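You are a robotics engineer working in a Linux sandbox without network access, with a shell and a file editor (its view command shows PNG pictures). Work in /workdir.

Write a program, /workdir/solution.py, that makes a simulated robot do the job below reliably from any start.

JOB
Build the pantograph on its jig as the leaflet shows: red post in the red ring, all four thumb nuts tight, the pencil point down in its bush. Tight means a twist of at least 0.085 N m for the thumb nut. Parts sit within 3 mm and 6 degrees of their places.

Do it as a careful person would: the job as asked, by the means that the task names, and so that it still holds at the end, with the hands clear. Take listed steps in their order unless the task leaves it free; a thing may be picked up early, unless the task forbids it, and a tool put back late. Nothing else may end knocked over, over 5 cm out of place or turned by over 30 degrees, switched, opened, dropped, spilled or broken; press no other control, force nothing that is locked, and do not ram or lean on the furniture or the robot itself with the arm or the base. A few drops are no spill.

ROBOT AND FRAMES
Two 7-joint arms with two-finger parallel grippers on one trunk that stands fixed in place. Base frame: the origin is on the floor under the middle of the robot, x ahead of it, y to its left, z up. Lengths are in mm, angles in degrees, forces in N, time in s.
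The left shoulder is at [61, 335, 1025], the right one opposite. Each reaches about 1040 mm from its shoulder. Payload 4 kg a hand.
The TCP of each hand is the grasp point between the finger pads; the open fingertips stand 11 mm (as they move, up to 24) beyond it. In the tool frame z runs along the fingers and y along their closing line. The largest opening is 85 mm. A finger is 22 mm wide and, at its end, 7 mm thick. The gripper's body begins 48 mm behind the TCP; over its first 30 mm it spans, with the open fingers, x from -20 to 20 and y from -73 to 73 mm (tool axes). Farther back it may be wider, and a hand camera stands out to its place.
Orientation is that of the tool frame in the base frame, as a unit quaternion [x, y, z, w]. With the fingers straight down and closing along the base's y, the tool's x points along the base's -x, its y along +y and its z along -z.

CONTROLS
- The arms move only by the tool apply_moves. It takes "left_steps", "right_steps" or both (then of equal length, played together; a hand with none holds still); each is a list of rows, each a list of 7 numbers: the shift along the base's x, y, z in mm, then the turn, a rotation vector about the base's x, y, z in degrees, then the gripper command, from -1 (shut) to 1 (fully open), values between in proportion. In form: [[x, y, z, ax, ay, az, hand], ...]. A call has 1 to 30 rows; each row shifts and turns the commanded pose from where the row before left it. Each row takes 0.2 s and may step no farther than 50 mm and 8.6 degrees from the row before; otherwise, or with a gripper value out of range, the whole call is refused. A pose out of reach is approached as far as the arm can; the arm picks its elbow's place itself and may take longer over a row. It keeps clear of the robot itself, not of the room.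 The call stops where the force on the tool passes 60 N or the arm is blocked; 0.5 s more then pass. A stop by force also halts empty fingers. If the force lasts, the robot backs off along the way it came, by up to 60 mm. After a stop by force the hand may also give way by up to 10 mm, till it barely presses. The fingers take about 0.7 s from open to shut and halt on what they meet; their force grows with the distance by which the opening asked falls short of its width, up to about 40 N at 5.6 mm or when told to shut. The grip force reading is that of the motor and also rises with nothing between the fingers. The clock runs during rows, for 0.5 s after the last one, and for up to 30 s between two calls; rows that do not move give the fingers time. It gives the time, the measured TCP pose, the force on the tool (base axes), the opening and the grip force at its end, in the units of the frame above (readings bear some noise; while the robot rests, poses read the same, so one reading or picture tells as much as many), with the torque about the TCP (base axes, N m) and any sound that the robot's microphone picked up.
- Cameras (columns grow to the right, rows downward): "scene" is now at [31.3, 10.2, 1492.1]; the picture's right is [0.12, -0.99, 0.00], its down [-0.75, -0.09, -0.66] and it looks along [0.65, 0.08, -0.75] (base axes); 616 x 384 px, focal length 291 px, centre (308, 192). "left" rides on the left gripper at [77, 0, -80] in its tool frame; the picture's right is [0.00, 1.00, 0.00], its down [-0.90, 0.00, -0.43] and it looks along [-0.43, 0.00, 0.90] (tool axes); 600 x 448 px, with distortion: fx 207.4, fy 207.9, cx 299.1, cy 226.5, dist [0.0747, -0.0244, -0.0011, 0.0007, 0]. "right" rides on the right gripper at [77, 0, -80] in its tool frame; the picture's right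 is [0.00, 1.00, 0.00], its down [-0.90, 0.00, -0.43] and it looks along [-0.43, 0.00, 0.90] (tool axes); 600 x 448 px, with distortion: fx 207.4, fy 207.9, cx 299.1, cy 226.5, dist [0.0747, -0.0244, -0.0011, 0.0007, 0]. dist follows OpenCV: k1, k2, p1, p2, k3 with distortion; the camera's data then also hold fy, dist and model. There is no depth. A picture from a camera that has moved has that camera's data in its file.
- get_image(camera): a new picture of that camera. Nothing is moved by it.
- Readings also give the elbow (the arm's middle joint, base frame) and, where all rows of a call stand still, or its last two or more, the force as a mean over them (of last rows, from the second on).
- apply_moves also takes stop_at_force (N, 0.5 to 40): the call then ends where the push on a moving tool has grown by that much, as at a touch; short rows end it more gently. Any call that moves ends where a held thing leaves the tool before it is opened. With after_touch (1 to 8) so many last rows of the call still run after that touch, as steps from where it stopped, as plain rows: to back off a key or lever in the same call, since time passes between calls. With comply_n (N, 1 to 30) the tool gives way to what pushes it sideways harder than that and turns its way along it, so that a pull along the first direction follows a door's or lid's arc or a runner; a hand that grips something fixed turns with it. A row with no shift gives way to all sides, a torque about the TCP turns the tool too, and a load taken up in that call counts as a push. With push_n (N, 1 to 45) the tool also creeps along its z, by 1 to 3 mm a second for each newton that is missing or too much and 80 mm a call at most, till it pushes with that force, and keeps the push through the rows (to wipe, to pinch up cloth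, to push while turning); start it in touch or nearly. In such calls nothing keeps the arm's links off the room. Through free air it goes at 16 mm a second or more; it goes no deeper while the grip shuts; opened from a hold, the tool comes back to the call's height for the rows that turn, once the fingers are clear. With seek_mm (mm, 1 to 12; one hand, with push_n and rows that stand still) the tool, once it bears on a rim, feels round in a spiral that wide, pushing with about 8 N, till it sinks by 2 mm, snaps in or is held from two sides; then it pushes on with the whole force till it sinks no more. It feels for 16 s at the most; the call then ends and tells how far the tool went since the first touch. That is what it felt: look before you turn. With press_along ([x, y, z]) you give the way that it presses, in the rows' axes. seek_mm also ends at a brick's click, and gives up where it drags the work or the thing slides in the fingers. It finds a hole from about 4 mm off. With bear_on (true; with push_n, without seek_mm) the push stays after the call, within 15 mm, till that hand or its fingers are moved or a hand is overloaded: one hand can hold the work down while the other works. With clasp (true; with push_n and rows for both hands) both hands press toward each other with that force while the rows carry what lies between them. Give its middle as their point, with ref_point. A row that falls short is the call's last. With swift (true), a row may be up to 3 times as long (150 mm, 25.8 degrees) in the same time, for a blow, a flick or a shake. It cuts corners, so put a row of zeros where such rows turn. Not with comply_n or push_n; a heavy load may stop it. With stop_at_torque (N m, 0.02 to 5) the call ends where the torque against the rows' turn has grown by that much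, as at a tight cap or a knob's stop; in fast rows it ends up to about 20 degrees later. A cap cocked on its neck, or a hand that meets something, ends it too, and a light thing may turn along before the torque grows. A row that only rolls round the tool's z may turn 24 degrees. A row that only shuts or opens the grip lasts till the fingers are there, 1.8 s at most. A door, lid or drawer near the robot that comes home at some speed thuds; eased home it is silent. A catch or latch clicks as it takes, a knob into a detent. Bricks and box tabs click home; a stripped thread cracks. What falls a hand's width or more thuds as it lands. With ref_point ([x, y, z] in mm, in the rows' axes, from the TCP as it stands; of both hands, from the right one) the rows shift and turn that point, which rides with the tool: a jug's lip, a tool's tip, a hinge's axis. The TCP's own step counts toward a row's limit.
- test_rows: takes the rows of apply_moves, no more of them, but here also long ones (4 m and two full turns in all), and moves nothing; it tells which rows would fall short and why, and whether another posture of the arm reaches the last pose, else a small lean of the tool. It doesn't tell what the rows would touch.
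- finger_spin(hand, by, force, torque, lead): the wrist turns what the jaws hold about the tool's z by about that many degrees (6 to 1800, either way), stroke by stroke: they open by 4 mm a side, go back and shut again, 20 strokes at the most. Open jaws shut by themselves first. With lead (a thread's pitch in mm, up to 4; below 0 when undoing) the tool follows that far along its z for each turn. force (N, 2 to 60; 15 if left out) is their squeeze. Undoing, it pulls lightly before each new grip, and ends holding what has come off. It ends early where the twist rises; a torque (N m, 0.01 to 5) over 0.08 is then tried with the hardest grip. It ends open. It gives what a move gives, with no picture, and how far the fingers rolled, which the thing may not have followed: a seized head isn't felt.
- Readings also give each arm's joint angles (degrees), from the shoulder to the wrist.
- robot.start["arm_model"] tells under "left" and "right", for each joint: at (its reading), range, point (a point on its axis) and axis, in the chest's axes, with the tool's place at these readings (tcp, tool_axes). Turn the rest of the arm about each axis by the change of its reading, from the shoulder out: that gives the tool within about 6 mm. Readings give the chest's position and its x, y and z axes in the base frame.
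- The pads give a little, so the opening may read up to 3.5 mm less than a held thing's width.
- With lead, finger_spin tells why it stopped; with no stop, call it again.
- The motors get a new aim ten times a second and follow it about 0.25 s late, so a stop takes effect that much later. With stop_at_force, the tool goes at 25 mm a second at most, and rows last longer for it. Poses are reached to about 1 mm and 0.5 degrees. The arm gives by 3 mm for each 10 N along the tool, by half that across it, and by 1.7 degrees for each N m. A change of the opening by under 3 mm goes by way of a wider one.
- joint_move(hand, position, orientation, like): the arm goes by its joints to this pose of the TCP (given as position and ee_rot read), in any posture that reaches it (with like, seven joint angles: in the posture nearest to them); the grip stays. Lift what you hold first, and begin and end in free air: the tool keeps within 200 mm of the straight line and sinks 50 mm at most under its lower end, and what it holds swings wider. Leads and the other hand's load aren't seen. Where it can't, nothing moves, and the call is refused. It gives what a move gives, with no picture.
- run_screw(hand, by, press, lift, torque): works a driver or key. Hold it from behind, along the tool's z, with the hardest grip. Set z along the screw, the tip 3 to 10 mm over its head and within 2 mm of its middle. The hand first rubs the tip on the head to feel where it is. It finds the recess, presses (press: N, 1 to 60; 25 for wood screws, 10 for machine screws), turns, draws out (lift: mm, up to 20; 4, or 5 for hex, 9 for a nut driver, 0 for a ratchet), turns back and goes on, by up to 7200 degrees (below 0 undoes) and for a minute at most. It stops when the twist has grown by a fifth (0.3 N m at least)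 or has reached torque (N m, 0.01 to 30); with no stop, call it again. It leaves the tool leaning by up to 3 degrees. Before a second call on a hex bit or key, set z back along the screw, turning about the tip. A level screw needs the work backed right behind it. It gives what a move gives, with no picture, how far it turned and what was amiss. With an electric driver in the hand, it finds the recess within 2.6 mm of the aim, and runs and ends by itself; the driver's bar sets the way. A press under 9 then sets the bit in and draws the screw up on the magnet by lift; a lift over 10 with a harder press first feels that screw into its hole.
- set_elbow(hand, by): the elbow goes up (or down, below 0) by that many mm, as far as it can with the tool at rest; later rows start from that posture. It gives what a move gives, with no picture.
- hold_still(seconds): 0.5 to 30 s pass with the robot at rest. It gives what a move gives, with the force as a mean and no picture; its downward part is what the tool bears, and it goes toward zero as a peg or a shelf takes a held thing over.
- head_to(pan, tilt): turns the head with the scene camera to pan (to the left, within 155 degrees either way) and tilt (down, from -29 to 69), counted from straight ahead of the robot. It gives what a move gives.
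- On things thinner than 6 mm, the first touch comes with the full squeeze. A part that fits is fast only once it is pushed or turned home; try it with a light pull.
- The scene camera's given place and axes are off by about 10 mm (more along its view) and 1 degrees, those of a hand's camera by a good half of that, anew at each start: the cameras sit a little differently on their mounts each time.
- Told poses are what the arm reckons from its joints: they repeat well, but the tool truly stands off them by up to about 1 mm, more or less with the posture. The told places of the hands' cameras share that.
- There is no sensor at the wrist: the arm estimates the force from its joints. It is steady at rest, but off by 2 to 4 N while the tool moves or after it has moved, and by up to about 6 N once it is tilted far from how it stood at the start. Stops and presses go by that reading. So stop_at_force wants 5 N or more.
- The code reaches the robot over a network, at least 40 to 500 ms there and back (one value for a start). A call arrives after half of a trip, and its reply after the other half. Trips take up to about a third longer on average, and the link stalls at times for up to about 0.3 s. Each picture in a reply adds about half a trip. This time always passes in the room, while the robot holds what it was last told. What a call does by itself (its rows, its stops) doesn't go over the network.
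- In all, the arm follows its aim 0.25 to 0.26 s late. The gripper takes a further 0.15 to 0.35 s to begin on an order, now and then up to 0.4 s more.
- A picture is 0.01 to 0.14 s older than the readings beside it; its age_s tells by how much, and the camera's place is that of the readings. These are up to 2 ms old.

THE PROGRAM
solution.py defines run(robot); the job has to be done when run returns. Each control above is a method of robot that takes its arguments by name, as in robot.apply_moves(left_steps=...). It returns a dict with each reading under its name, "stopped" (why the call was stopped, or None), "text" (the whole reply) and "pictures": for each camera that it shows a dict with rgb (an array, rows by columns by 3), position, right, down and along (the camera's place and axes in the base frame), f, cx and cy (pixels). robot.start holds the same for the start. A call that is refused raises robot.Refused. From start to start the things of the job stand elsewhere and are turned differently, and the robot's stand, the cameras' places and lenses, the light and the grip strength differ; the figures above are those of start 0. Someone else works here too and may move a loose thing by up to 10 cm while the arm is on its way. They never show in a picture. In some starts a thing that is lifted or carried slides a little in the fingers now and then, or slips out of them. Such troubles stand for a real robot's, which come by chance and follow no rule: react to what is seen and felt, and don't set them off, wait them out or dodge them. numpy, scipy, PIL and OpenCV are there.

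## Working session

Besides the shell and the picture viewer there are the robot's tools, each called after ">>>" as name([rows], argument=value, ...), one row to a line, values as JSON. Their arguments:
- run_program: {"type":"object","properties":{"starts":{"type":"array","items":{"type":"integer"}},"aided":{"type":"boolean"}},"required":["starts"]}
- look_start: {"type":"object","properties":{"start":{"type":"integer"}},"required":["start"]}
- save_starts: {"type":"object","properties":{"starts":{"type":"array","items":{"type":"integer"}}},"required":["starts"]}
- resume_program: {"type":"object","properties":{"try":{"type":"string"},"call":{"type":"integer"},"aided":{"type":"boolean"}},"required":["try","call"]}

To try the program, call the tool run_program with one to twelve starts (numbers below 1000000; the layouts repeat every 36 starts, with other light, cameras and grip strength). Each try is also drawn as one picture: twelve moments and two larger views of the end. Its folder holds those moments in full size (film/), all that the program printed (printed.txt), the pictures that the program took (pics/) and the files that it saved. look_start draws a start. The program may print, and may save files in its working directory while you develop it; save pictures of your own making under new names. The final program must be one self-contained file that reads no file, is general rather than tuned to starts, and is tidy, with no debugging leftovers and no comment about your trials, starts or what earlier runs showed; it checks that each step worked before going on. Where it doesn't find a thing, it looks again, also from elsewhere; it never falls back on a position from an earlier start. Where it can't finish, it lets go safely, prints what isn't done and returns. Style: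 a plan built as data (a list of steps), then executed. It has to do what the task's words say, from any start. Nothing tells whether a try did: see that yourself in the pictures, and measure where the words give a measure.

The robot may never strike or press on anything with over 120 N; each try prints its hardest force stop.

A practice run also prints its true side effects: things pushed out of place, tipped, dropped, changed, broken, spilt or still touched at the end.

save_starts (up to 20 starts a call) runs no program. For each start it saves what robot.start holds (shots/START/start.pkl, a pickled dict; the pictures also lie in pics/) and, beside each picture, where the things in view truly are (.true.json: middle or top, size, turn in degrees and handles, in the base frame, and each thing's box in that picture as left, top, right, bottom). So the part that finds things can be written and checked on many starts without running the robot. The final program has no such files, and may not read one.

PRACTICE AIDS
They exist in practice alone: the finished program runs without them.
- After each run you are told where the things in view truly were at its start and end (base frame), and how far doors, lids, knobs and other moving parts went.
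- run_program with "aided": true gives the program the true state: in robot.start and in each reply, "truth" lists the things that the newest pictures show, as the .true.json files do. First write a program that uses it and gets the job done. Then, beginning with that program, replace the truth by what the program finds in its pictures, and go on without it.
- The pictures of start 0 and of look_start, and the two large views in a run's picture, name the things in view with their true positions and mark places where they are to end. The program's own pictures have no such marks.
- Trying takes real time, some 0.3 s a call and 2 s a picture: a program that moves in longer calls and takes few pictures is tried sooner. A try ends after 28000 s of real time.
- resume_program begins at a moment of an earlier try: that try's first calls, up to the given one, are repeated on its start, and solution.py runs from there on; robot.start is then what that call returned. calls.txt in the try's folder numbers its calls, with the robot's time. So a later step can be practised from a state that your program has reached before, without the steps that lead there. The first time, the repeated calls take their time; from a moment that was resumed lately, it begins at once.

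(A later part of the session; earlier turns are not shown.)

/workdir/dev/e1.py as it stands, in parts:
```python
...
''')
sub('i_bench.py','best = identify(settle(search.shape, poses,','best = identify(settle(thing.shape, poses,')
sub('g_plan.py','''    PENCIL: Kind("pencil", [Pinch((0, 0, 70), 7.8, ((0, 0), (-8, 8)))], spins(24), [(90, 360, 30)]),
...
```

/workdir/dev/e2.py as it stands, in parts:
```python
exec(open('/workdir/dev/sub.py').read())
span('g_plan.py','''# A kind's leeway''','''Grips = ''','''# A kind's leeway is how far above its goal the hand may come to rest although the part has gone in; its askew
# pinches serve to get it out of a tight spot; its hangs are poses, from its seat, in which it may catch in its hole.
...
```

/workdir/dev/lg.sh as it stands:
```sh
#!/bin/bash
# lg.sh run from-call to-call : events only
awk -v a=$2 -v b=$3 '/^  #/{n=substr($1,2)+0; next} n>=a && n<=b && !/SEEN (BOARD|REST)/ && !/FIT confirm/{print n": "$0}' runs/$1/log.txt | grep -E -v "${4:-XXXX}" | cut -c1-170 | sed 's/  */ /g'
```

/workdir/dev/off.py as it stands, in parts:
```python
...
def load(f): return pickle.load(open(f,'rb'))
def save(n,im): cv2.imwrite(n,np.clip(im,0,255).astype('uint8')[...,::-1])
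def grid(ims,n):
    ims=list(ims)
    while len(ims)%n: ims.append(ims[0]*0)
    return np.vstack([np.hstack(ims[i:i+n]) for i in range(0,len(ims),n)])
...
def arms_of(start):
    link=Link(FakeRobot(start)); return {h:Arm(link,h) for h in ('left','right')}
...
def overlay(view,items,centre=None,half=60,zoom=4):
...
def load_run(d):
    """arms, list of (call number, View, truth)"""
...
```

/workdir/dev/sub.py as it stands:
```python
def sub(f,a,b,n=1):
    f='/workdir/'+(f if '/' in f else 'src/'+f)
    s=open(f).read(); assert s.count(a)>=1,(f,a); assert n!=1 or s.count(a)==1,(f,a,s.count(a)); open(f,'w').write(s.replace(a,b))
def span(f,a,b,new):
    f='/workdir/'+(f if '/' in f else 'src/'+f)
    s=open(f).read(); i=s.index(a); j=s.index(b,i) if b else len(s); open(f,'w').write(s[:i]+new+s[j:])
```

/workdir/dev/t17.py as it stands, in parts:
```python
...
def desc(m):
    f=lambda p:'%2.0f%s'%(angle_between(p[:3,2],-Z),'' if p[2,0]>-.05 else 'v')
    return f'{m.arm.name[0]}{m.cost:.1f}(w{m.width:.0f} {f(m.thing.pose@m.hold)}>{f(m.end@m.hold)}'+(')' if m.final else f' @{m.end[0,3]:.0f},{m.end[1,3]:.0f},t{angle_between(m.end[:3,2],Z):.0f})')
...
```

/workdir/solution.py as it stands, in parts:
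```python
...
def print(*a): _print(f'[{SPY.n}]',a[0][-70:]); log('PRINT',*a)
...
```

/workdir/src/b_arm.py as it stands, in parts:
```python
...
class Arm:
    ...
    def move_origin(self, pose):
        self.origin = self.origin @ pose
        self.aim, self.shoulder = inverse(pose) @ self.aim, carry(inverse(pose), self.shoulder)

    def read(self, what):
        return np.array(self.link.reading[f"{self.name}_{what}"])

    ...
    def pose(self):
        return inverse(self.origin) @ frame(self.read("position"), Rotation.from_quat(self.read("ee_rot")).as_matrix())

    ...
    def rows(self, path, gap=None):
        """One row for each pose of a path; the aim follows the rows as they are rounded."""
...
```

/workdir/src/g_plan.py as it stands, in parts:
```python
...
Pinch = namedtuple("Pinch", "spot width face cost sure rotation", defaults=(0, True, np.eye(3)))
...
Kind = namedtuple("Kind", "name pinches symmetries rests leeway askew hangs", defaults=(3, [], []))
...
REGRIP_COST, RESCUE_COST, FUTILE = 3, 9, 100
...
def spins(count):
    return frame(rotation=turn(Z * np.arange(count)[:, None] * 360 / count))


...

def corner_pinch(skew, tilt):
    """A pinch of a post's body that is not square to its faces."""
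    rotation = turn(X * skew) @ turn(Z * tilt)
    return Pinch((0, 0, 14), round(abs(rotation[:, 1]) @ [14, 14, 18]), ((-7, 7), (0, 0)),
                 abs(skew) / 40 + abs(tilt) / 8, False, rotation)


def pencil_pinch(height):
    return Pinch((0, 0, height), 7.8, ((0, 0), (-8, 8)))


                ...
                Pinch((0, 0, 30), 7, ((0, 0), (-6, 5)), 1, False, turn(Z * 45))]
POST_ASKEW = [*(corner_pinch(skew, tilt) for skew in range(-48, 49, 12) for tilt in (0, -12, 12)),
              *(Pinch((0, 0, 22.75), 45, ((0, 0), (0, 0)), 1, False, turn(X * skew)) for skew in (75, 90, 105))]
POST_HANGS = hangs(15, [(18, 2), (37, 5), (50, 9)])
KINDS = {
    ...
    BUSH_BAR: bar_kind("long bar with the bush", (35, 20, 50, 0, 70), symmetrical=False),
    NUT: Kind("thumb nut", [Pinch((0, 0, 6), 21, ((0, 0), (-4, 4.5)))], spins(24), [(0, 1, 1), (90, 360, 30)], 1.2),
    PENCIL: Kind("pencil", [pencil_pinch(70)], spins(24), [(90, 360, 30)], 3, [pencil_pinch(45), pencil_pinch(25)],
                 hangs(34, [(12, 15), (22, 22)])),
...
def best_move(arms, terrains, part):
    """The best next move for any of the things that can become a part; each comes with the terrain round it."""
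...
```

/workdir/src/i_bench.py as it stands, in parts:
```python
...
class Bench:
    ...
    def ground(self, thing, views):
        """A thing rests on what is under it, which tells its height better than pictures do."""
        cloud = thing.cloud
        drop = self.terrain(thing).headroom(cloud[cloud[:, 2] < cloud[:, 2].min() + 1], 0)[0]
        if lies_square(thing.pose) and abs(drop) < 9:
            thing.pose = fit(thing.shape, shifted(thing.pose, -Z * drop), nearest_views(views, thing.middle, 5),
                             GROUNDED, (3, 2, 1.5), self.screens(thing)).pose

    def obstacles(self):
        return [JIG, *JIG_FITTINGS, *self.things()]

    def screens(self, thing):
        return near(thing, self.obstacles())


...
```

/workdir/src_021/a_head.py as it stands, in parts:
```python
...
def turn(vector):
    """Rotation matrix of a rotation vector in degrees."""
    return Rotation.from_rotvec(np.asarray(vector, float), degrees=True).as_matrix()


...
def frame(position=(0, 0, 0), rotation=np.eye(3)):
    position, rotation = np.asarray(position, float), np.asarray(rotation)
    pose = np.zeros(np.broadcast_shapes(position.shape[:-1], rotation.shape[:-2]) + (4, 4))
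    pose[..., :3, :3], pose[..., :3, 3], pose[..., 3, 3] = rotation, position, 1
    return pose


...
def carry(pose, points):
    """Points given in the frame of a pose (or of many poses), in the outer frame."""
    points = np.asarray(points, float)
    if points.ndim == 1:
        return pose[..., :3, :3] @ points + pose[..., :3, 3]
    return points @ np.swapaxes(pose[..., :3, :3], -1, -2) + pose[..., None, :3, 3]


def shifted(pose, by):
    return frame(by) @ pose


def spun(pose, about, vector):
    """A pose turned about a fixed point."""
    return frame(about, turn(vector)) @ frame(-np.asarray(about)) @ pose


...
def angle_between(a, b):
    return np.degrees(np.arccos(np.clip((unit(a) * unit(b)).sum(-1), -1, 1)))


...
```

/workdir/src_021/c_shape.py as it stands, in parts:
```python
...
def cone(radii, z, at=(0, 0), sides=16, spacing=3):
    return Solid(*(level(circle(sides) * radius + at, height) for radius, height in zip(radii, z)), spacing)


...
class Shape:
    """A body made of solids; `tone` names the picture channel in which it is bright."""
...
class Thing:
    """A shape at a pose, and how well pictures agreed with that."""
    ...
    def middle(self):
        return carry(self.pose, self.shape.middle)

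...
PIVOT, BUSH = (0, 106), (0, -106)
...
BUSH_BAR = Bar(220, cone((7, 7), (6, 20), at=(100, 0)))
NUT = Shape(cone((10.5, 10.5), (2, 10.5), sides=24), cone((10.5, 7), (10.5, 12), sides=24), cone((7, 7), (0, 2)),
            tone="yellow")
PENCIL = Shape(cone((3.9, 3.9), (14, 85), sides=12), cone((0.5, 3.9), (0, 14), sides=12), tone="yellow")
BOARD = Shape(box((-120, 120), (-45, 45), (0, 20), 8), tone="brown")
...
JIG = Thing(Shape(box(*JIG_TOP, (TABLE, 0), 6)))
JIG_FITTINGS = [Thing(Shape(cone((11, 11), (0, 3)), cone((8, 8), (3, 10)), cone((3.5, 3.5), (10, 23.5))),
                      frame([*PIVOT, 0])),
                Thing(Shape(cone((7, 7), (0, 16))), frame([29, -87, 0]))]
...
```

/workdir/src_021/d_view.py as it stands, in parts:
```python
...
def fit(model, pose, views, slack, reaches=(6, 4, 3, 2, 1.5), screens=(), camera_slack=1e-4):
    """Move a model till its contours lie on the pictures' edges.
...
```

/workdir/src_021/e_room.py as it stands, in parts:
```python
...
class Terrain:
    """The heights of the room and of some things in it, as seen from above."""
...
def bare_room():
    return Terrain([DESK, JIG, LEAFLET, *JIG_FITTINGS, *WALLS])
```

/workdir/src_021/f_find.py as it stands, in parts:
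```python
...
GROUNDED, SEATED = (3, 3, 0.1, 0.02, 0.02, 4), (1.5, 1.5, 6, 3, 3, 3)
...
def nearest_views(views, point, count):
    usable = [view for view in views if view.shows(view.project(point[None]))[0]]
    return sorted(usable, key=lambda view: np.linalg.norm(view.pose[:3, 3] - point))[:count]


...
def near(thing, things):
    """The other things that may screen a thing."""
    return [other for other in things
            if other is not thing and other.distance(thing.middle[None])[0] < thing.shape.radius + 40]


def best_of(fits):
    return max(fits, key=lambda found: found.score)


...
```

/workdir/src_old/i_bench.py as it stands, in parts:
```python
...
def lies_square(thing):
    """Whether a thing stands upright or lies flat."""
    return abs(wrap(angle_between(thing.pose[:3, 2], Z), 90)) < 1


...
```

```bash
cd /workdir && grep -l "stop_at_torque" runs/*/solution.py | head -3; grep -h -B1 AUDIT runs/020_start6[0-3]/log.txt | cut -c1-420 | sed 's/sw .* j7//' | head -12; cat > dev/y8.py <<'E'
import pickle,glob,numpy as np
np.set_printoptions(precision=3,suppress=True,linewidth=200)
for d in sorted(glob.glob('runs/022_*')):
    r=pickle.load(open(d+'/rec.pkl','rb'))['rec']; R=[x for x in r if 'left_position' in x[2]]; D=[];E=[];G=[]
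    for i,(k,kw,L) in enumerate(R):
        if k=='hold_still':
            h='left' if 'left_steps' in R[i-1][1] else 'right'
            x=L[h+'_torque'][2]-R[i-1][2][h+'_torque'][2]
            (D if L[h+'_gripper_width']>25 else E).append(x)
            if L[h+'_gripper_width']<25: G.append(L[h+'_gripper_force'])
    if D: print(d[-2:],'open: mean %.3f sd %.3f | loaded: mean %.3f sd %.3f | grip %.0f n %d'%(np.mean(D),np.std(D),np.mean(E),np.std(E),np.mean(G),len(D)))
E
python3 dev/y8.py; grep -E "^  #(44[7-9]|45[0-9]|46[0-2]) " runs/022_start93/log.txt | cut -c1-170
```

```text
runs/013_start0/solution.py
runs/018_start40/solution.py
  #269 pic right
AUDIT 0.1 (-76.0, 782.0)
--
  #271 pic right
AUDIT 0.2 (-78.0, 782.0)
--
  #265 pic right
AUDIT 0.1 (-74.0, 782.0)
--
  #267 pic right
AUDIT 0.2 (-77.0, 782.0)
--
66 open: mean 0.000 sd 0.026 | loaded: mean -0.006 sd 0.048 | grip 22 n 18
75 open: mean 0.002 sd 0.020 | loaded: mean -0.005 sd 0.022 | grip 30 n 15
78 open: mean 0.007 sd 0.034 | loaded: mean -0.029 sd 0.072 | grip 44 n 15
84 open: mean -0.004 sd 0.026 | loaded: mean -0.011 sd 0.044 | grip 22 n 50
85 open: mean 0.036 sd 0.062 | loaded: mean -0.024 sd 0.076 | grip 40 n 14
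86 open: mean 0.001 sd 0.022 | loaded: mean -0.018 sd 0.036 | grip 24 n 60
90 open: mean 0.006 sd 0.020 | loaded: mean -0.022 sd 0.024 | grip 42 n 18
91 open: mean 0.008 sd 0.022 | loaded: mean -0.012 sd 0.026 | grip 36 n 13
92 open: mean 0.002 sd 0.028 | loaded: mean -0.029 sd 0.039 | grip 41 n 14
93 open: mean 0.003 sd 0.019 | loaded: mean -0.005 sd 0.021 | grip 20 n 128
94 open: mean 0.001 sd 0.021 | loaded: mean -0.009 sd 0.026 | grip 39 n 14
  #447 apply l t1004.4 T1763 [685.0, 53.0, 803.4] sw 0.0 -0.2 tw -63.8 F [-1.0, -1.3, 2.2] Tz -0.06 w 28.3 0.1 j7 -121.1
  #448 apply l t1015.1 T1788 [685.1, 53.4, 802.5] sw 0.1 -0.1 tw -63.8 F [-0.8, 0.5, 0.6] Tz -0.07 w 28.0 0.0 j7 -122.9
  #449 pic left
  #450 apply l t1016.7 T1792 [685.0, 53.3, 802.5] sw -0.1 -0.1 tw -63.9 F [-1.0, -0.2, 1.4] Tz -0.11 w 20.7 19.9 j7 -122.8
  #451 apply l t1019.0 T1801 [684.8, 53.4, 802.4] sw 0.2 -0.0 tw -95.8 F [-0.8, 1.5, 4.9] Tz -0.11 w 20.4 20.2 j7 -92.6
  #452 hold_ l t1020.1 T1806 [684.7, 53.4, 802.4] sw 0.2 -0.0 tw -95.7 F [-2.0, 2.2, 4.3] Tz -0.12 w 20.4 20.0 j7 -92.6
  #453 apply l t1021.4 T1809 [684.7, 53.4, 802.4] sw 0.2 -0.0 tw -95.7 F [-0.9, 2.2, 3.5] Tz 0.02 w 27.7 0.0 j7 -92.6
  #454 hold_ l t1022.6 T1810 [684.7, 53.4, 802.4] sw 0.2 -0.0 tw -95.7 F [-0.4, 1.8, 3.0] Tz 0.01 w 27.7 0.2 j7 -92.6
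  #455 pic left
  #456 apply l t1024.7 T1813 [684.1, 52.7, 803.0] sw 0.1 -0.1 tw -63.8 F [1.3, 0.5, 2.2] Tz -0.01 w 27.7 0.1 j7 -120.4
  #457 apply l t1026.0 T1815 [684.2, 53.0, 802.7] sw 0.1 -0.1 tw -64.0 F [0.5, 0.0, 2.2] Tz -0.06 w 20.7 19.7 j7 -120.3
  #458 apply l t1027.9 T1821 [684.9, 52.8, 802.3] sw 0.1 0.1 tw -88.1 F [-0.3, -0.5, 3.7] Tz 0.02 w 20.4 20.4 j7 -97.3
  #459 hold_ l t1029.1 T1824 [684.8, 52.8, 802.3] sw 0.1 0.1 tw -88.1 F [-0.7, -0.2, 3.4] Tz 0.01 w 20.4 19.5 j7 -97.3
  #460 apply l t1030.3 T1826 [684.8, 52.8, 802.3] sw 0.1 0.1 tw -88.1 F [-0.9, 0.2, 2.8] Tz 0.03 w 27.7 0.1 j7 -97.3
  #461 hold_ l t1031.5 T1827 [684.8, 52.8, 802.3] sw 0.1 0.1 tw -88.1 F [-1.1, -0.3, 2.8] Tz 0.02 w 27.7 0.0 j7 -97.3
  #462 pic left
```

```bash
cd /workdir && bash dev/lg.sh 022_start91 228 300 "SEEN [^N]|TWIST|BEFORE" | cut -c1-150;  bash dev/lg.sh 022_start91 440 560 "SEEN [^N]|TWIST|BEFORE"| cut -c1-150
```

```text
232: OFFSET BUSH_BAR True fit 0.89 [-0.36 -0.28 0.44 -0.57 0.1 0.05]
232: TASK 9 screw a thumb nut tight on the ring post 
232: PICK NUT 0.78 [ 72.9 -197.7 8. ] tilt 0 right cost 0.0 w21 final True tool [ 72.87 -197.7 28.65] -> [ 0. 0. 55.6] lean 0>0
238: felt False [ 72.24 -197.52 28.68]
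239: PUT NUT 0.78 [ 72.2 -197.5 8. ] tilt 0 right cost 0.0 w21 final True tool [ 72.2 -197.49 28.65] -> [ 0. 0. 55.6] lean 0>0
240: PRINT Trying to screw a thumb nut tight on the ring post: stopped in row 9 (right hand): the held thing left the tool; the commanded pose is now 
243: TASK 9 screw a thumb nut tight on the ring post AGAIN
247: OFFSET NUT False fit 0.22 None
247: SURVEY
268: SEEN NUT 0.85 [ 123. -207. 8.1] tilt 0
268: SEEN NUT 0.82 [ 172.2 -216.8 8.1] tilt 0
268: SEEN NUT 0.81 [ 24. -188.3 8.1] tilt 0
268: SEEN NUT 0.75 [ 73.4 -165.2 -12. ] tilt 0
268: PICK NUT 0.81 [ 24. -188.3 8.1] tilt 0 right cost 0.0 w21 final True tool [ 23.99 -188.33 28.65] -> [ 0. 0. 55.6] lean 0>0
274: felt False [ 23.17 -188.26 28.68]
275: PUT NUT 0.81 [ 23.2 -188.2 8.1] tilt 0 right cost 0.0 w21 final True tool [ 23.17 -188.22 28.65] -> [ 0. 0. 55.6] lean 0>0
279: felt False [ 0.03 0.03 51.64]
285: OFFSET NUT True fit 0.95 [ 0.26 -0.11 1.04 -0.07 -0.18 0.09]
285: SCREW [ 0. 0. 23.]
288: felt False [-0. 0.03 50.08]
469: OFFSET NUT True fit 0.95 [ 0.09 0.11 1.34 -0.48 0.14 0.06]
469: TASK 12 screw a thumb nut tight on the far post 
469: PICK NUT 0.75 [ 73.4 -165.2 -12. ] tilt 0 left cost 2.3 w21 final True tool [ 75.09 -155.04 9.47] -> [159.61 2.68 56.5 ] lean 15>15
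474: felt False [ 74.77 -155.91 9.44]
475: PUT NUT 0.75 [ 73. -166.1 -12. ] tilt 0 left cost 2.3 w21 final True tool [ 74.74 -155.92 9.47] -> [159.61 2.68 56.5 ] lean 15>15
479: felt False [159.57 2.66 52.47]
485: OFFSET NUT False fit 0.21 None
485: PRINT Trying to screw a thumb nut tight on the far post: the thumb nut does not sit in its place.
487: TASK 12 screw a thumb nut tight on the far post AGAIN
491: OFFSET NUT False fit 0.88 None
491: SURVEY
512: PRINT Trying to screw a thumb nut tight on the far post: no loose thumb nut is to be seen.
514: TASK 12 screw a thumb nut tight on the far post AGAIN
518: OFFSET NUT False fit 0.92 None
518: SURVEY
539: SEEN NUT 0.80 [169.6 -0.6 28. ] tilt 0
539: PICK NUT 0.80 [169.6 -0.6 28. ] tilt 0 left cost 0.4 w21 final True tool [164.96 -1.59 47.86] -> [165.03 1.23 54.9 ] lean 15>15
544: felt False [164.96 -0.61 47.88]
545: PUT NUT 0.80 [169.5 0.5 28. ] tilt 0 left cost 0.4 w21 final True tool [164.92 -0.57 47.86] -> [165.03 1.23 54.9 ] lean 15>15
549: felt False [165.07 1.23 50.89]
555: OFFSET NUT False fit 0.25 None
555: PRINT Trying to screw a thumb nut tight on the far post: the thumb nut does not sit in its place.
557: TASK 12 screw a thumb nut tight on the far post AGAIN
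```

```bash
cd /workdir && bash dev/lg.sh 022_start93 1256 1310 "SEEN [^N]|TWIST|BEFORE" | cut -c1-150;  bash dev/lg.sh 022_start93 1400 1450 "SEEN [^N]|TWIST|BEFORE"| cut -c1-150; bash dev/lg.sh 022_start93 1545 1580 "SEEN [^N]|TWIST|BEFORE"| cut -c1-150; grep -E "^  #(126[0-5]) " runs/022_start93/log.txt | cut -c1-200
```

```text
1256: OFFSET NUT True fit 0.96 [-0.1 -0.07 1. 0.21 0.91 -0.1 ]
1256: TASK 11 screw a thumb nut tight on the right post 
1256: PICK NUT 0.80 [ 93.8 -181.9 8.1] tilt 0 right cost 0.1 w21 final True tool [ 93.76 -181.89 28.66] -> [ 84.8 -53. 55.6] lean 0>0
1262: felt False [ 93.26 -182.22 28.68]
1263: PUT NUT 0.80 [ 93.2 -182.2 8.1] tilt 0 right cost 0.1 w21 final True tool [ 93.21 -182.18 28.66] -> [ 84.8 -53. 55.6] lean 0>0
1264: PRINT Trying to screw a thumb nut tight on the right post: stopped in row 9 (right hand): the held thing left the tool; the commanded pose is no
1267: TASK 11 screw a thumb nut tight on the right post AGAIN
1271: OFFSET NUT False fit 0.08 None
1271: SURVEY
1292: SEEN NUT 0.83 [ 43.6 -181.4 8.1] tilt 0
1292: SEEN NUT 0.67 [ 77.4 -152.6 -7.5] tilt 90
1292: PICK NUT 0.83 [ 43.6 -181.4 8.1] tilt 0 right cost 0.1 w21 final True tool [ 43.58 -181.37 28.66] -> [ 84.8 -53. 55.6] lean 0>0
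1298: felt False [ 43. -181.99 28.61]
1299: PUT NUT 0.83 [ 43. -182. 8.1] tilt 0 right cost 0.1 w21 final True tool [ 43.02 -181.97 28.66] -> [ 84.8 -53. 55.6] lean 0>0
1303: felt False [ 84.76 -53. 51.56]
1309: OFFSET NUT True fit 0.95 [ 0.08 -0.14 1.6 -0.07 0.21 0.13]
1309: SCREW [ 84.8 -53. 23. ]
1446: OFFSET NUT True fit 0.93 [0. 0.05 1.57 0.06 0.3 0.13]
1446: TASK 12 screw a thumb nut tight on the far post 
1446: PRINT Trying to screw a thumb nut tight on the far post: there is no room to grip the thumb nut.
1448: TASK 12 screw a thumb nut tight on the far post AGAIN
1555: SEEN NUT 0.74 [ 78.3 -154.5 -12. ] tilt 0
1555: PICK NUT 0.74 [ 78.3 -154.5 -12. ] tilt 0 right cost 5.0 w21 final True tool [ 78.76 -141.23 9.32] -> [158.06 -6.66 56.28] lean 22>23
1560: felt False [ 79.09 -141.44 9.3 ]
1561: PUT NUT 0.74 [ 78.6 -154.7 -12. ] tilt 0 right cost 5.0 w21 final True tool [ 79.11 -141.42 9.32] -> [158.06 -6.66 56.28] lean 22>23
1566: felt False [158.04 -6.7 52.25]
1567: SEEK [158.87 -5.61 50.3 ]
1573: OFFSET NUT False fit 0.14 None
1573: PRINT Trying to screw a thumb nut tight on the far post: the thumb nut does not sit in its place.
1575: TASK 12 screw a thumb nut tight on the far post AGAIN
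1579: OFFSET NUT False fit 0.26 None
1579: SURVEY
  #1260 apply r t2621.8 T4288 [693.3, -182.5, 826.0] sw -0.1 -0.1 tw -166.7 F [-0.9, 1.0, -0.4] Tz 0.14 w 33.6 0.2 j7 -2.8
  #1261 apply r t2623.3 T4289 [692.8, -182.4, 802.1] sw -0.1 -0.1 tw -166.7 F [-1.4, -0.9, -1.2] Tz -0.12 w 33.6 0.1 j7 -3.0
  #1262 apply r t2625.2 T4290 [692.6, -183.6, 780.5] sw -0.1 -0.1 tw -166.7 F [0.0, -0.9, -0.7] Tz -0.04 w 33.6 0.2 j7 -3.0
  #1263 apply r t2626.5 T4291 [692.7, -183.5, 780.8] sw -0.1 -0.1 tw -166.7 F [-0.3, -0.4, -1.2] Tz -0.00 w 20.4 19.4 j7 -3.0
  #1264 apply r t2629.1 T4294 [683.9, -52.8, 823.8] sw 0.2 0.1 tw -149.6 F [0.5, -0.2, -2.4] Tz 0.22 w 0.0 16.5 j7 3.3 stopped in row 9 (right hand): the held thing left the tool;  is now the measured
  #1265 apply r t2630.0 T4294 [683.9, -53.0, 823.2] sw 0.2 0.1 tw -149.6 F [-0.4, -0.1, -2.1] Tz 0.16 w 0.0 16.7 j7 3.3
```

```bash
cd /workdir && bash dev/lg.sh 022_start81 30 190 "SEEN [^R]|FIT|felt|BLACK" | cut -c1-150; bash dev/lg.sh 019_start45 30 230 "SEEN [^R]|FIT|felt|BLACK" | cut -c1-170 | head -20; cat > dev/y9.py <<'E'
exec(open('dev/off.py').read())
ims=[]
def crops(d,lo,hi,c,n=4):
    A,V=load_run(d); c=np.array(c,float)
    for v in nearest_views([v for v in V if lo<=v.n<=hi],c,n): ims.append(overlay(v,[],c,30,5))
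crops('runs/022_start91',470,475,(73,-166,-12),2); crops('runs/022_start91',480,486,(169.6,0,28),2)
crops('runs/022_start91',270,275,(23,-188,8),2); crops('runs/022_start91',280,286,(0,0,35),2)
crops('runs/022_start93',1271,1292,(77,-152,-7),4)
crops('runs/022_start81',30,66,(82,-141,-4),4)
save('m.png',grid(ims,4))
E
python3 dev/y9.py
```

```text
38: CAL right [599.1 72. 752.9] 0.310301276819767 [ 3.53 -1.95 -8.47 -0.24 0.06 0.04] [0.99 1.01 0.99]
38: TASK 1 set the red post in the red ring 
38: SURVEY
59: CLOSER RED_POST 0.62 [ 81.8 -140.9 -5. ] tilt 57
66: SEEN RED_POST 0.70 [ 81.7 -140.5 -4.6] tilt 57
66: PRINT Trying to set the red post in the red ring: there is no room to grip the red post.
66: TASK 2 set a black post in the far pocket 
79: SEEK [164.4 -1.68 27.7 ]
85: TASK 3 set a black post in the left pocket 
102: TASK 4 set a black post in the right pocket 
113: SEEK [ 86.11 -53.77 26.2 ]
121: TASK 1 set the red post in the red ring AGAIN
125: OFFSET RED_POST False fit 0.29 None
125: SURVEY
146: CLOSER RED_POST 0.60 [ 81.6 -140.4 -4.1] tilt 55
153: SEEN RED_POST 0.67 [ 81.3 -140.8 -5.2] tilt 56
153: PRINT Trying to set the red post in the red ring: there is no room to grip the red post.
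155: TASK 1 set the red post in the red ring AGAIN
160: OFFSET RED_POST False fit 0.32 None
160: SURVEY
181: CLOSER RED_POST 0.59 [ 81.7 -140.6 -3.9] tilt 55
188: SEEN RED_POST 0.71 [ 81.6 -140.8 -4.8] tilt 56
188: PRINT Trying to set the red post in the red ring: there is no room to grip the red post.
190: TASK 1 set the red post in the red ring AGAIN
39: CAL right [597.9 71.75 752.5 ] 0.18622663998038372 [ 1.12 -0.51 5.52 -0.02 0.21 -0.19] [1.02 1.01 0.96]
39: TASK 1 set the red post in the red ring 
39: EMPTY
43: OFFSET RED_POST inf fit 0.38 [ 0.31 0.33 -7.58 0.87 0.02 -0.22]
43: SURVEY
64: CLOSER RED_POST 0.60 [ 81.9 -140.7 -4. ] tilt 57
71: SEEN RED_POST 0.64 [ 82.1 -140.5 -4.1] tilt 53
71: PRINT Trying to set the red post in the red ring: there is no room to grip the red post.
71: TASK 2 set a black post in the far pocket 
71: EMPTY
88: SEEK [160.64 0.06 27.4 ]
94: TASK 3 set a black post in the left pocket 
111: TASK 4 set a black post in the right pocket 
111: EMPTY
126: SEEK [ 84.62 -53.83 26.6 ]
134: TASK 1 set the red post in the red ring AGAIN
138: OFFSET RED_POST inf fit 0.36 [-0.34 0.05 -7.4 -0. 1.82 -0.31]
138: SURVEY
159: CLOSER RED_POST 0.53 [ 82.1 -140.8 -4.3] tilt 56
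166: SEEN RED_POST 0.65 [ 82.1 -140.4 -4.1] tilt 53
```

View /workdir/m.png

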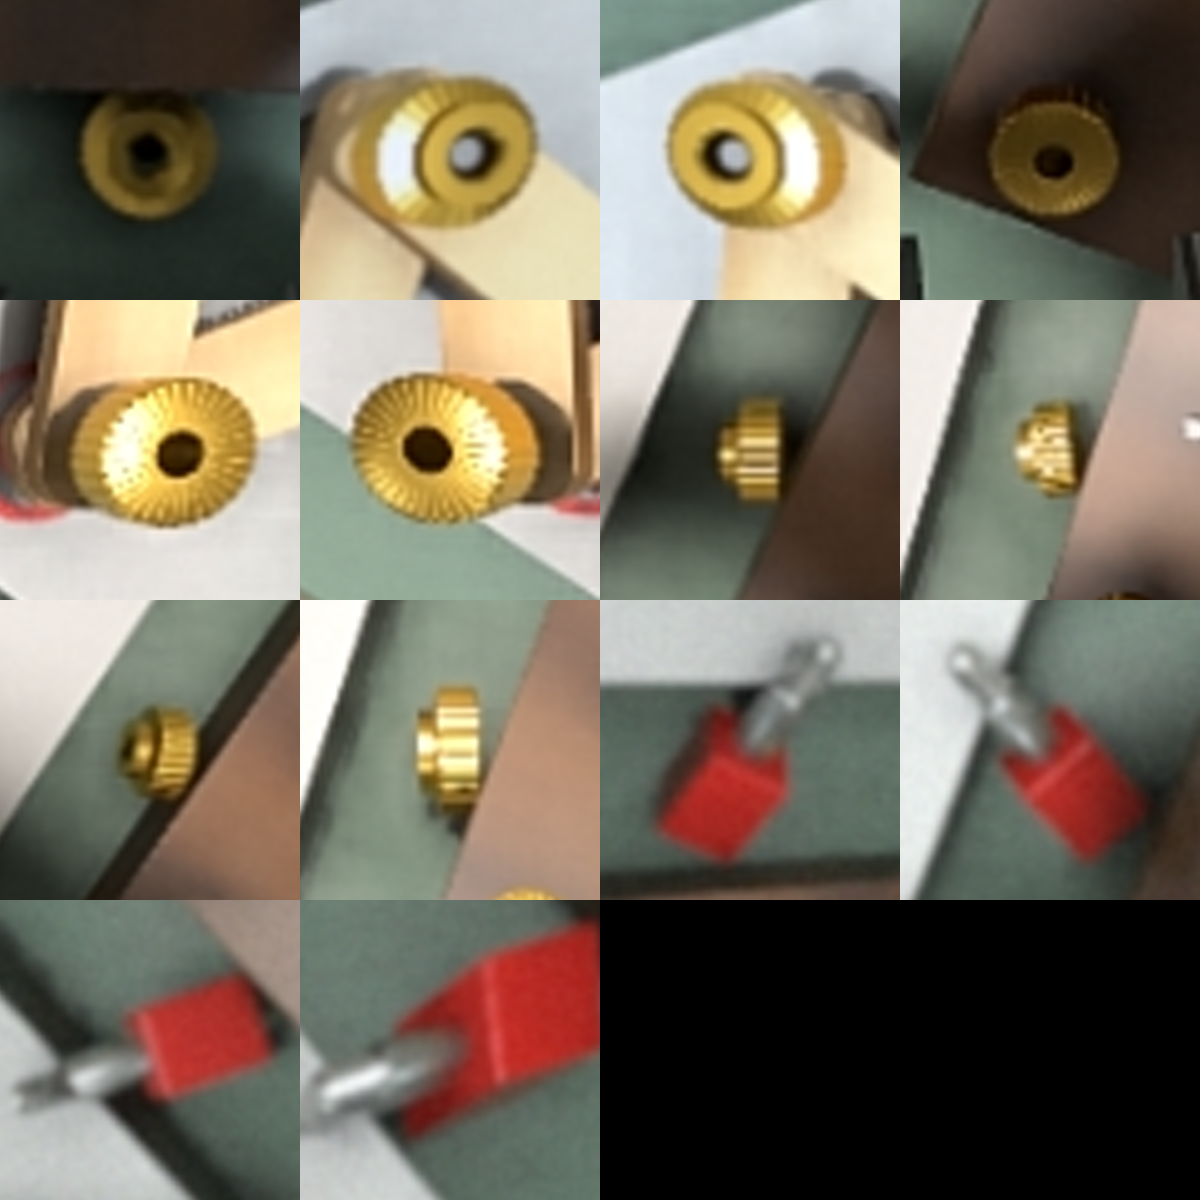

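```bash
cd /workdir && cat > dev/y10.py <<'E'
exec(open('dev/off.py').read())
A,V=load_run('runs/022_start93'); r=load('runs/022_start93/rec.pkl')
sv=[o for n,k,o in r['notes'] if k=='survey' and 1280<n<1300][0]
P=[p for s,p,_ in sv['things'] if s=='NUT' and p[2,2]<.5][0]
vs=nearest_views([v for v in V if 1271<=v.n<=1292 or 1452<=v.n<=1530],carry(P,NUT.middle),8)
print([t for t in vs[0].truth if 'nut' in t['name'] and t['tilt']>10])
ims=[overlay(v,[(NUT,P)],carry(P,NUT.middle),17,9) for v in vs]
save('m.png',grid(ims,4))
E
python3 dev/y10.py
```

```text
[{'name': 'thumb nut', 'centre': [677.0, -152.0, 745.0], 'size': [21.0, 21.0, 12.0], 'yaw': 24.0, 'tilt': 90, 'foot_top_z': [731.0, 760.0]}]
```

View /workdir/m.png

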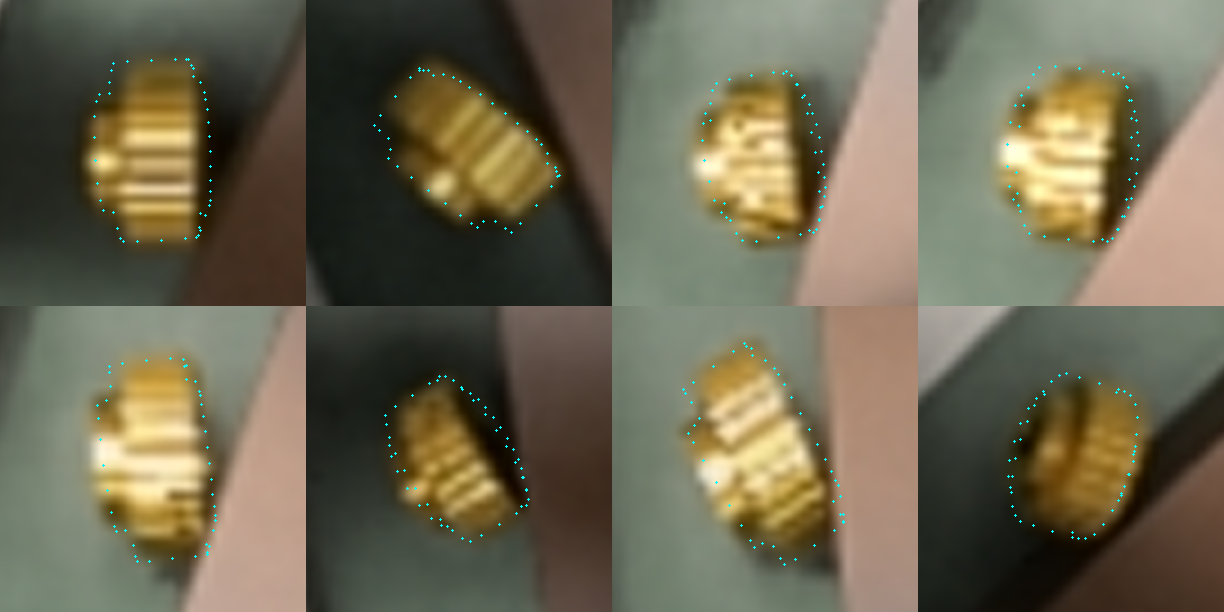

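```bash
cd /workdir && cat > dev/y11.py <<'E'
exec(open('dev/off.py').read())
def nut(bh,br,kr,ch,top=12): return Shape(cone((kr,kr),(bh,top-ch),sides=24),*([cone((kr,kr-ch),(top-ch,top),sides=24)] if ch else []),cone((br,br),(0,bh)),tone='yellow')
C={}
A,V=load_run('runs/022_start93'); r=load('runs/022_start93/rec.pkl')
sv=[o for n,k,o in r['notes'] if k=='survey' and 1280<n<1300][0]
P=[p for s,p,_ in sv['things'] if s=='NUT' and p[2,2]<.5][0]
C['edge']=(P,nearest_views([v for v in V if 1271<=v.n<=1292 or 1452<=v.n<=1530],carry(P,NUT.middle),8),(3,3,.5,.02,.02,5))
C['stud']=(frame([0,0,29]),[v for v in V if 226<=v.n<=232][-2:],(1.5,1.5,3,1,1,1))
P=frame([93.5,-182,2]); C['board']=(P,nearest_views([v for v in V if v.n<80],P[:3,3],5),(2,2,3,.02,.02,1))
A,V=load_run('runs/022_start91')
C['down']=(frame([169.6,0,34],turn(X*180)),[v for v in V if 480<=v.n<=486][-2:],(1.5,1.5,3,1,1,1))
C['stud2']=(frame([0,0,29]),[v for v in V if 280<=v.n<=286][-2:],(1.5,1.5,3,1,1,1))
for S,name in [(NUT,'old')]+[(nut(*p),p) for p in [(4,7,10.5,0),(4,6.5,10.5,0),(4,6,10.5,0),(3.5,6.5,10.5,0),(3,6.5,10.5,0),(4.5,6.5,10.5,0),(4,6.5,10.5,.7),(4,6.5,10.2,0)]]:
    o=''
    for k,(P,vs,sl) in C.items():
        f=fit(S,P,vs,sl,(4,3,2,1.5,1.5),camera_slack=.3); o+=f' | {k} {f.score:.3f} z{carry(f.pose,S.middle)[2]:.1f}'
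    print(str(name).ljust(22),o)
E
python3 dev/y11.py
```

```text
old                     | edge 0.619 z-7.0 | stud 0.938 z36.7 | board 0.854 z9.8 | down 0.821 z26.0 | stud2 0.945 z36.0
(4, 7, 10.5, 0)         | edge 0.771 z-7.2 | stud 0.977 z35.2 | board 0.820 z8.3 | down 0.850 z27.8 | stud2 0.978 z34.5
(4, 6.5, 10.5, 0)       | edge 0.770 z-7.2 | stud 0.977 z35.2 | board 0.812 z8.3 | down 0.882 z27.6 | stud2 0.978 z34.5
(4, 6, 10.5, 0)         | edge 0.754 z-7.2 | stud 0.977 z35.2 | board 0.820 z8.4 | down 0.882 z27.6 | stud2 0.978 z34.5
(3.5, 6.5, 10.5, 0)     | edge 0.756 z-7.2 | stud 0.963 z35.4 | board 0.820 z8.5 | down 0.859 z27.2 | stud2 0.945 z34.7
(3, 6.5, 10.5, 0)       | edge 0.725 z-7.2 | stud 0.924 z35.5 | board 0.809 z8.7 | down 0.831 z26.9 | stud2 0.927 z34.8
(4.5, 6.5, 10.5, 0)     | edge 0.761 z-7.2 | stud 0.984 z35.1 | board 0.794 z8.1 | down 0.876 z28.1 | stud2 0.974 z34.4
(4, 6.5, 10.5, 0.7)     | edge 0.711 z-7.1 | stud 0.967 z35.7 | board 0.847 z8.8 | down 0.875 z27.4 | stud2 0.968 z35.0
(4, 6.5, 10.2, 0)       | edge 0.772 z-7.1 | stud 0.980 z35.4 | board 0.786 z8.4 | down 0.848 z27.9 | stud2 0.979 z34.7
```

```bash
cd /workdir && cat > dev/e3.py <<'E'
exec(open('/workdir/dev/sub.py').read())
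span('c_shape.py','NUT = Shape(','PENCIL = Shape','''NUT = Shape(cone((10.5, 10.5), (4, 12), sides=24), cone((6.5, 6.5), (0, 4)), tone="yellow")
''')
E
python3 dev/e3.py; cat > dev/y12.py <<'E'
"""upright against overturned nut, grounded, in survey views"""
exec(open('dev/off.py').read())
FL=spun(np.eye(4),NUT.middle,X*180); rows=[]
for d in sorted(sum((glob.glob(f'runs/{p}_*') for p in sys.argv[1:]),[])):
    A,V=load_run(d); r=load(d+'/rec.pkl')
    S0=[n for n,k,o in r['notes'] if k=='survey0']; S1=[(n,o) for n,k,o in r['notes'] if k=='survey']
    for num,(n0,(n1,sv)) in enumerate(zip(S0,S1)):
        far=[v for v in V if n0<v.n<=n1][:10]
        if num==0: far=[v for h in A for v in [v for v in V[1:] if v.arm is A[h]][:6]]+far
        th=[Thing(globals()[s],p) for s,p,_ in sv['things']]; allt=[JIG,*JIG_FITTINGS,*th,*[Thing(globals()[s],p) for s,p in sv['built']]]
        for t in th:
            if t.shape is not NUT: continue
            vs=nearest_views(far,t.middle,5); c=carry(vs[0].arm.origin,t.middle)
            T=[q for v in vs for q in v.truth if 'nut' in q['name'] and np.linalg.norm(q['centre']-c)<8]
            if not T or (num>2 and t.middle[2]>0): continue
            F=[fit(NUT,P,vs,GROUNDED,(3,2,1.5),near(t,allt)) for P in (t.pose,t.pose@FL)]
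            rows.append((d[5:8]+'_'+d[-2:],n1,t.middle.round(0),round(angle_between(t.pose[:3,2],Z)),T[0]['tilt'],T[0]['yaw'],round(F[0].score,2),round(F[1].score,2)))
plain=[r for r in rows if abs(r[2][2]-8)<1 and r[3]==0 and r[6]>r[7]+.1]
print(len(plain),'plain: up',np.percentile([r[6] for r in plain],[0,10,50]),'diff',np.percentile([r[6]-r[7] for r in plain],[0,10,50]))
for r in rows:
    if not any(r is p for p in plain): print(*r)
E
python3 dev/y12.py 020 021 022
```

```text
241 plain: up [0.56 0.69 0.76] diff [0.11 0.21 0.28]
020_63 347 [ 95. -45.  32.] 90 90 -27.0 0.84 0.53
020_63 391 [100. -44.  29.] 109 0 -66.0 0.57 0.6
020_63 391 [ 85. -79.  10.] 90 180 96.0 0.47 0.48
020_69 68 [ 143. -176.   13.] 25 0 -96.0 0.69 0.7
021_66 163 [ 145. -182.   13.] 23 0 -90.0 0.71 0.73
021_70 325 [  97. -182.   10.] 10 0 -90.0 0.63 0.57
022_81 66 [  45. -182.    9.] 0 0 -90.0 0.82 0.61
022_81 66 [  -6. -182.    9.] 0 0 -90.0 0.72 0.57
022_81 66 [ 144. -182.    9.] 0 0 -90.0 0.72 0.59
022_81 66 [  94. -182.    9.] 0 0 -90.0 0.72 0.58
022_91 268 [  73. -165.  -12.] 0 180 -175.0 0.61 0.7
022_93 1292 [  77. -153.   -7.] 90 90 24.0 0.8 0.62
022_93 1473 [  78. -153.   -7.] 90 90 24.0 0.72 0.63
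022_93 1500 [  78. -153.   -7.] 90 90 24.0 0.82 0.62
022_93 1527 [  77. -153.   -7.] 90 90 24.0 0.77 0.62
022_93 1555 [  78. -155.  -12.] 0 90 24.0 0.53 0.34
```

```bash
cd /workdir && cat > dev/e4.py <<'E'
exec(open('/workdir/dev/sub.py').read())
span('g_plan.py','def corner_pinch(','def pencil_pinch','''def corner_pinch(height, size, skew, tilt=0):
    """A pinch of a block on the part's axis that is not square to its faces."""
    rotation = turn(X * skew) @ turn(Z * tilt)
    return Pinch((0, 0, height), round(abs(rotation[:, 1]) @ size), ((-size[0] / 2, size[0] / 2), (0, 0)),
                 abs(skew) / 40 + abs(tilt) / 8, False, rotation)


''')
span('g_plan.py','POST_ASKEW = ','POST_HANGS =','''POST_ASKEW = [*(corner_pinch(14, (14, 14, 18), skew, tilt) for skew in range(-48, 49, 12) for tilt in (0, -12, 12)),
              *(Pinch((0, 0, 22.75), 45, ((0, 0), (0, 0)), 1, False, turn(X * skew)) for skew in (75, 90, 105)),
              *(Pinch((0, 0, 40), 5.5, ((0, 0), (-5, 5)), 1, False, turn(Z * roll)) for roll in (0, 22, 45, 68))]
NUT_ASKEW = [corner_pinch(6, (0, 21, 12), skew) for skew in range(-75, 91, 15) if skew]
OVERTURNED = spun(np.eye(4), NUT.middle, X * 180)
''')
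sub('g_plan.py','''    NUT: Kind("thumb nut", [Pinch((0, 0, 6), 21, ((0, 0), (-4, 4.5)))], spins(24), [(0, 1, 1), (90, 360, 30)], 1.2),
''','''    NUT: Kind("thumb nut", [Pinch((0, 0, 8), 21, ((0, 0), (-4, 4)))], spins(24), [(0, 1, 1), (90, 360, 30)], 1.2,
              NUT_ASKEW, [shifted(OVERTURNED, -Z * 5.5)]),
''')
span('i_bench.py','''        if lies_square(thing.pose) and abs(drop) < 9:''','''    def obstacles''','''        if lies_square(thing.pose) and abs(drop) < 9:
            pose = shifted(thing.pose, -Z * drop)
            thing.pose = best_of(fit(thing.shape, way, nearest_views(views, thing.middle, 5), GROUNDED, (3, 2, 1.5),
                                     self.screens(thing))
                                 for way in [pose] + [pose @ OVERTURNED] * (thing.shape is NUT)).pose

''')
sub('i_bench.py','''"""A thing rests on what is under it, which tells its height better than pictures do."""''','''"""A thing rests on what is under it, which tells its height, and thereby also which way up a nut is."""''')
E
python3 dev/e4.py; cat > dev/y13.py <<'E'
"""plans for things in surveys: y13.py run:shape:lo:hi ..."""
exec(open('dev/t17.py').read().split("if __name__")[0])
for a in sys.argv[1:]:
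    d,S,lo,hi,*flip=a.split(':'); r=load(f'runs/{d}/rec.pkl'); A=arms_of(r['start']); S=globals()[S]
    for h,(o,c,w) in r['extra'].items(): A[h].move_origin(o)
    arms=list(A.values())
    for n,k,sv in r['notes']:
        if k!='survey' or not int(lo)<=n<=int(hi): continue
        th=[Thing(globals()[s],p) for s,p,_ in sv['things']]; built=[Thing(globals()[s],p) for s,p in sv['built']]
        t=min((t for t in th if t.shape is S),key=lambda t:t.middle[2],default=None)
        if t is None: continue
        if flip: t.pose=t.pose@OVERTURNED
        part=Thing(S,frame([169.6,0,29]) if S is NUT else frame([*BUSH,0]) if S is PENCIL else frame([0,0,-14])); out=f'{d} {n} {t.middle.round(0)} t{angle_between(t.pose[:3,2],Z):.0f}'; t0=time.time()
        T=Terrain([u for u in th+built if u is not t],bare_room())
        for k in range(4):
            m=best_move(arms,{t:T},part); out+=' '+desc(m)
            if m.final or m.cost>=FUTILE: break
            t.pose=m.end
        print(out,'%.0fs'%(time.time()-t0),flush=True)
E
python3 dev/y13.py 022_start81:RED_POST:0:300 019_start45:RED_POST:0:180 > /tmp/a.txt 2>&1 & python3 dev/y13.py 022_start91:NUT:260:270:f 022_start91:NUT:530:540:f 022_start93:NUT:1280:1530 022_start93:NUT:1580:1610; wait; cat /tmp/a.txt
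```

```text
022_start91 268 [  73. -165.  -12.] t180 r109.9(w21  0> 0 @73,-165,t180) 25s
022_start91 539 [170.  -1.  28.] t180 l10.2(w21 45>45v @85,118,t90) r3.8(w21 45>45v) 18s
022_start93 1292 [  77. -153.   -7.] t90 r11.8(w24  0> 0 @93,-100,t90) l6.7(w21 40>53v) 6s
022_start93 1473 [  78. -153.   -7.] t90 linf(w21 90>180) 2s
022_start93 1500 [  78. -153.   -7.] t90 linf(w21 90>180) 2s
022_start93 1527 [  77. -153.   -7.] t90 linf(w21 90>180) 2s
022_start93 1600 [127.   2.   6.] t0 linf(w21 180>180) 2s
022_start81 66 [  82. -140.   -5.] t57 r12.8(w6  5v>38v @25,-57,t90) r4.0(w14 45v>45) 15s
022_start81 153 [  81. -141.   -5.] t56 r111.9(w23  4> 4 @73,-158,t56) 1s
022_start81 188 [  82. -141.   -5.] t56 r111.9(w23  4> 4 @73,-158,t56) 1s
022_start81 222 [  82. -141.   -6.] t57 r12.8(w6  4v>38v @25,-57,t90) r4.0(w14 45v>45) 1s
022_start81 258 [  81. -141.   -4.] t56 r111.9(w23  4> 4 @73,-158,t56) 1s
022_start81 293 [  81. -141.   -6.] t57 r111.9(w23  4> 4 @73,-158,t57) 1s
019_start45 71 [  82. -141.   -4.] t53 r13.0(w6  2>38v @85,-86,t90) r4.0(w14 45>45v) 1s
019_start45 166 [  82. -140.   -4.] t53 r13.0(w6  1>38v @85,-86,t90) r4.0(w14 45>45v) 1s
```

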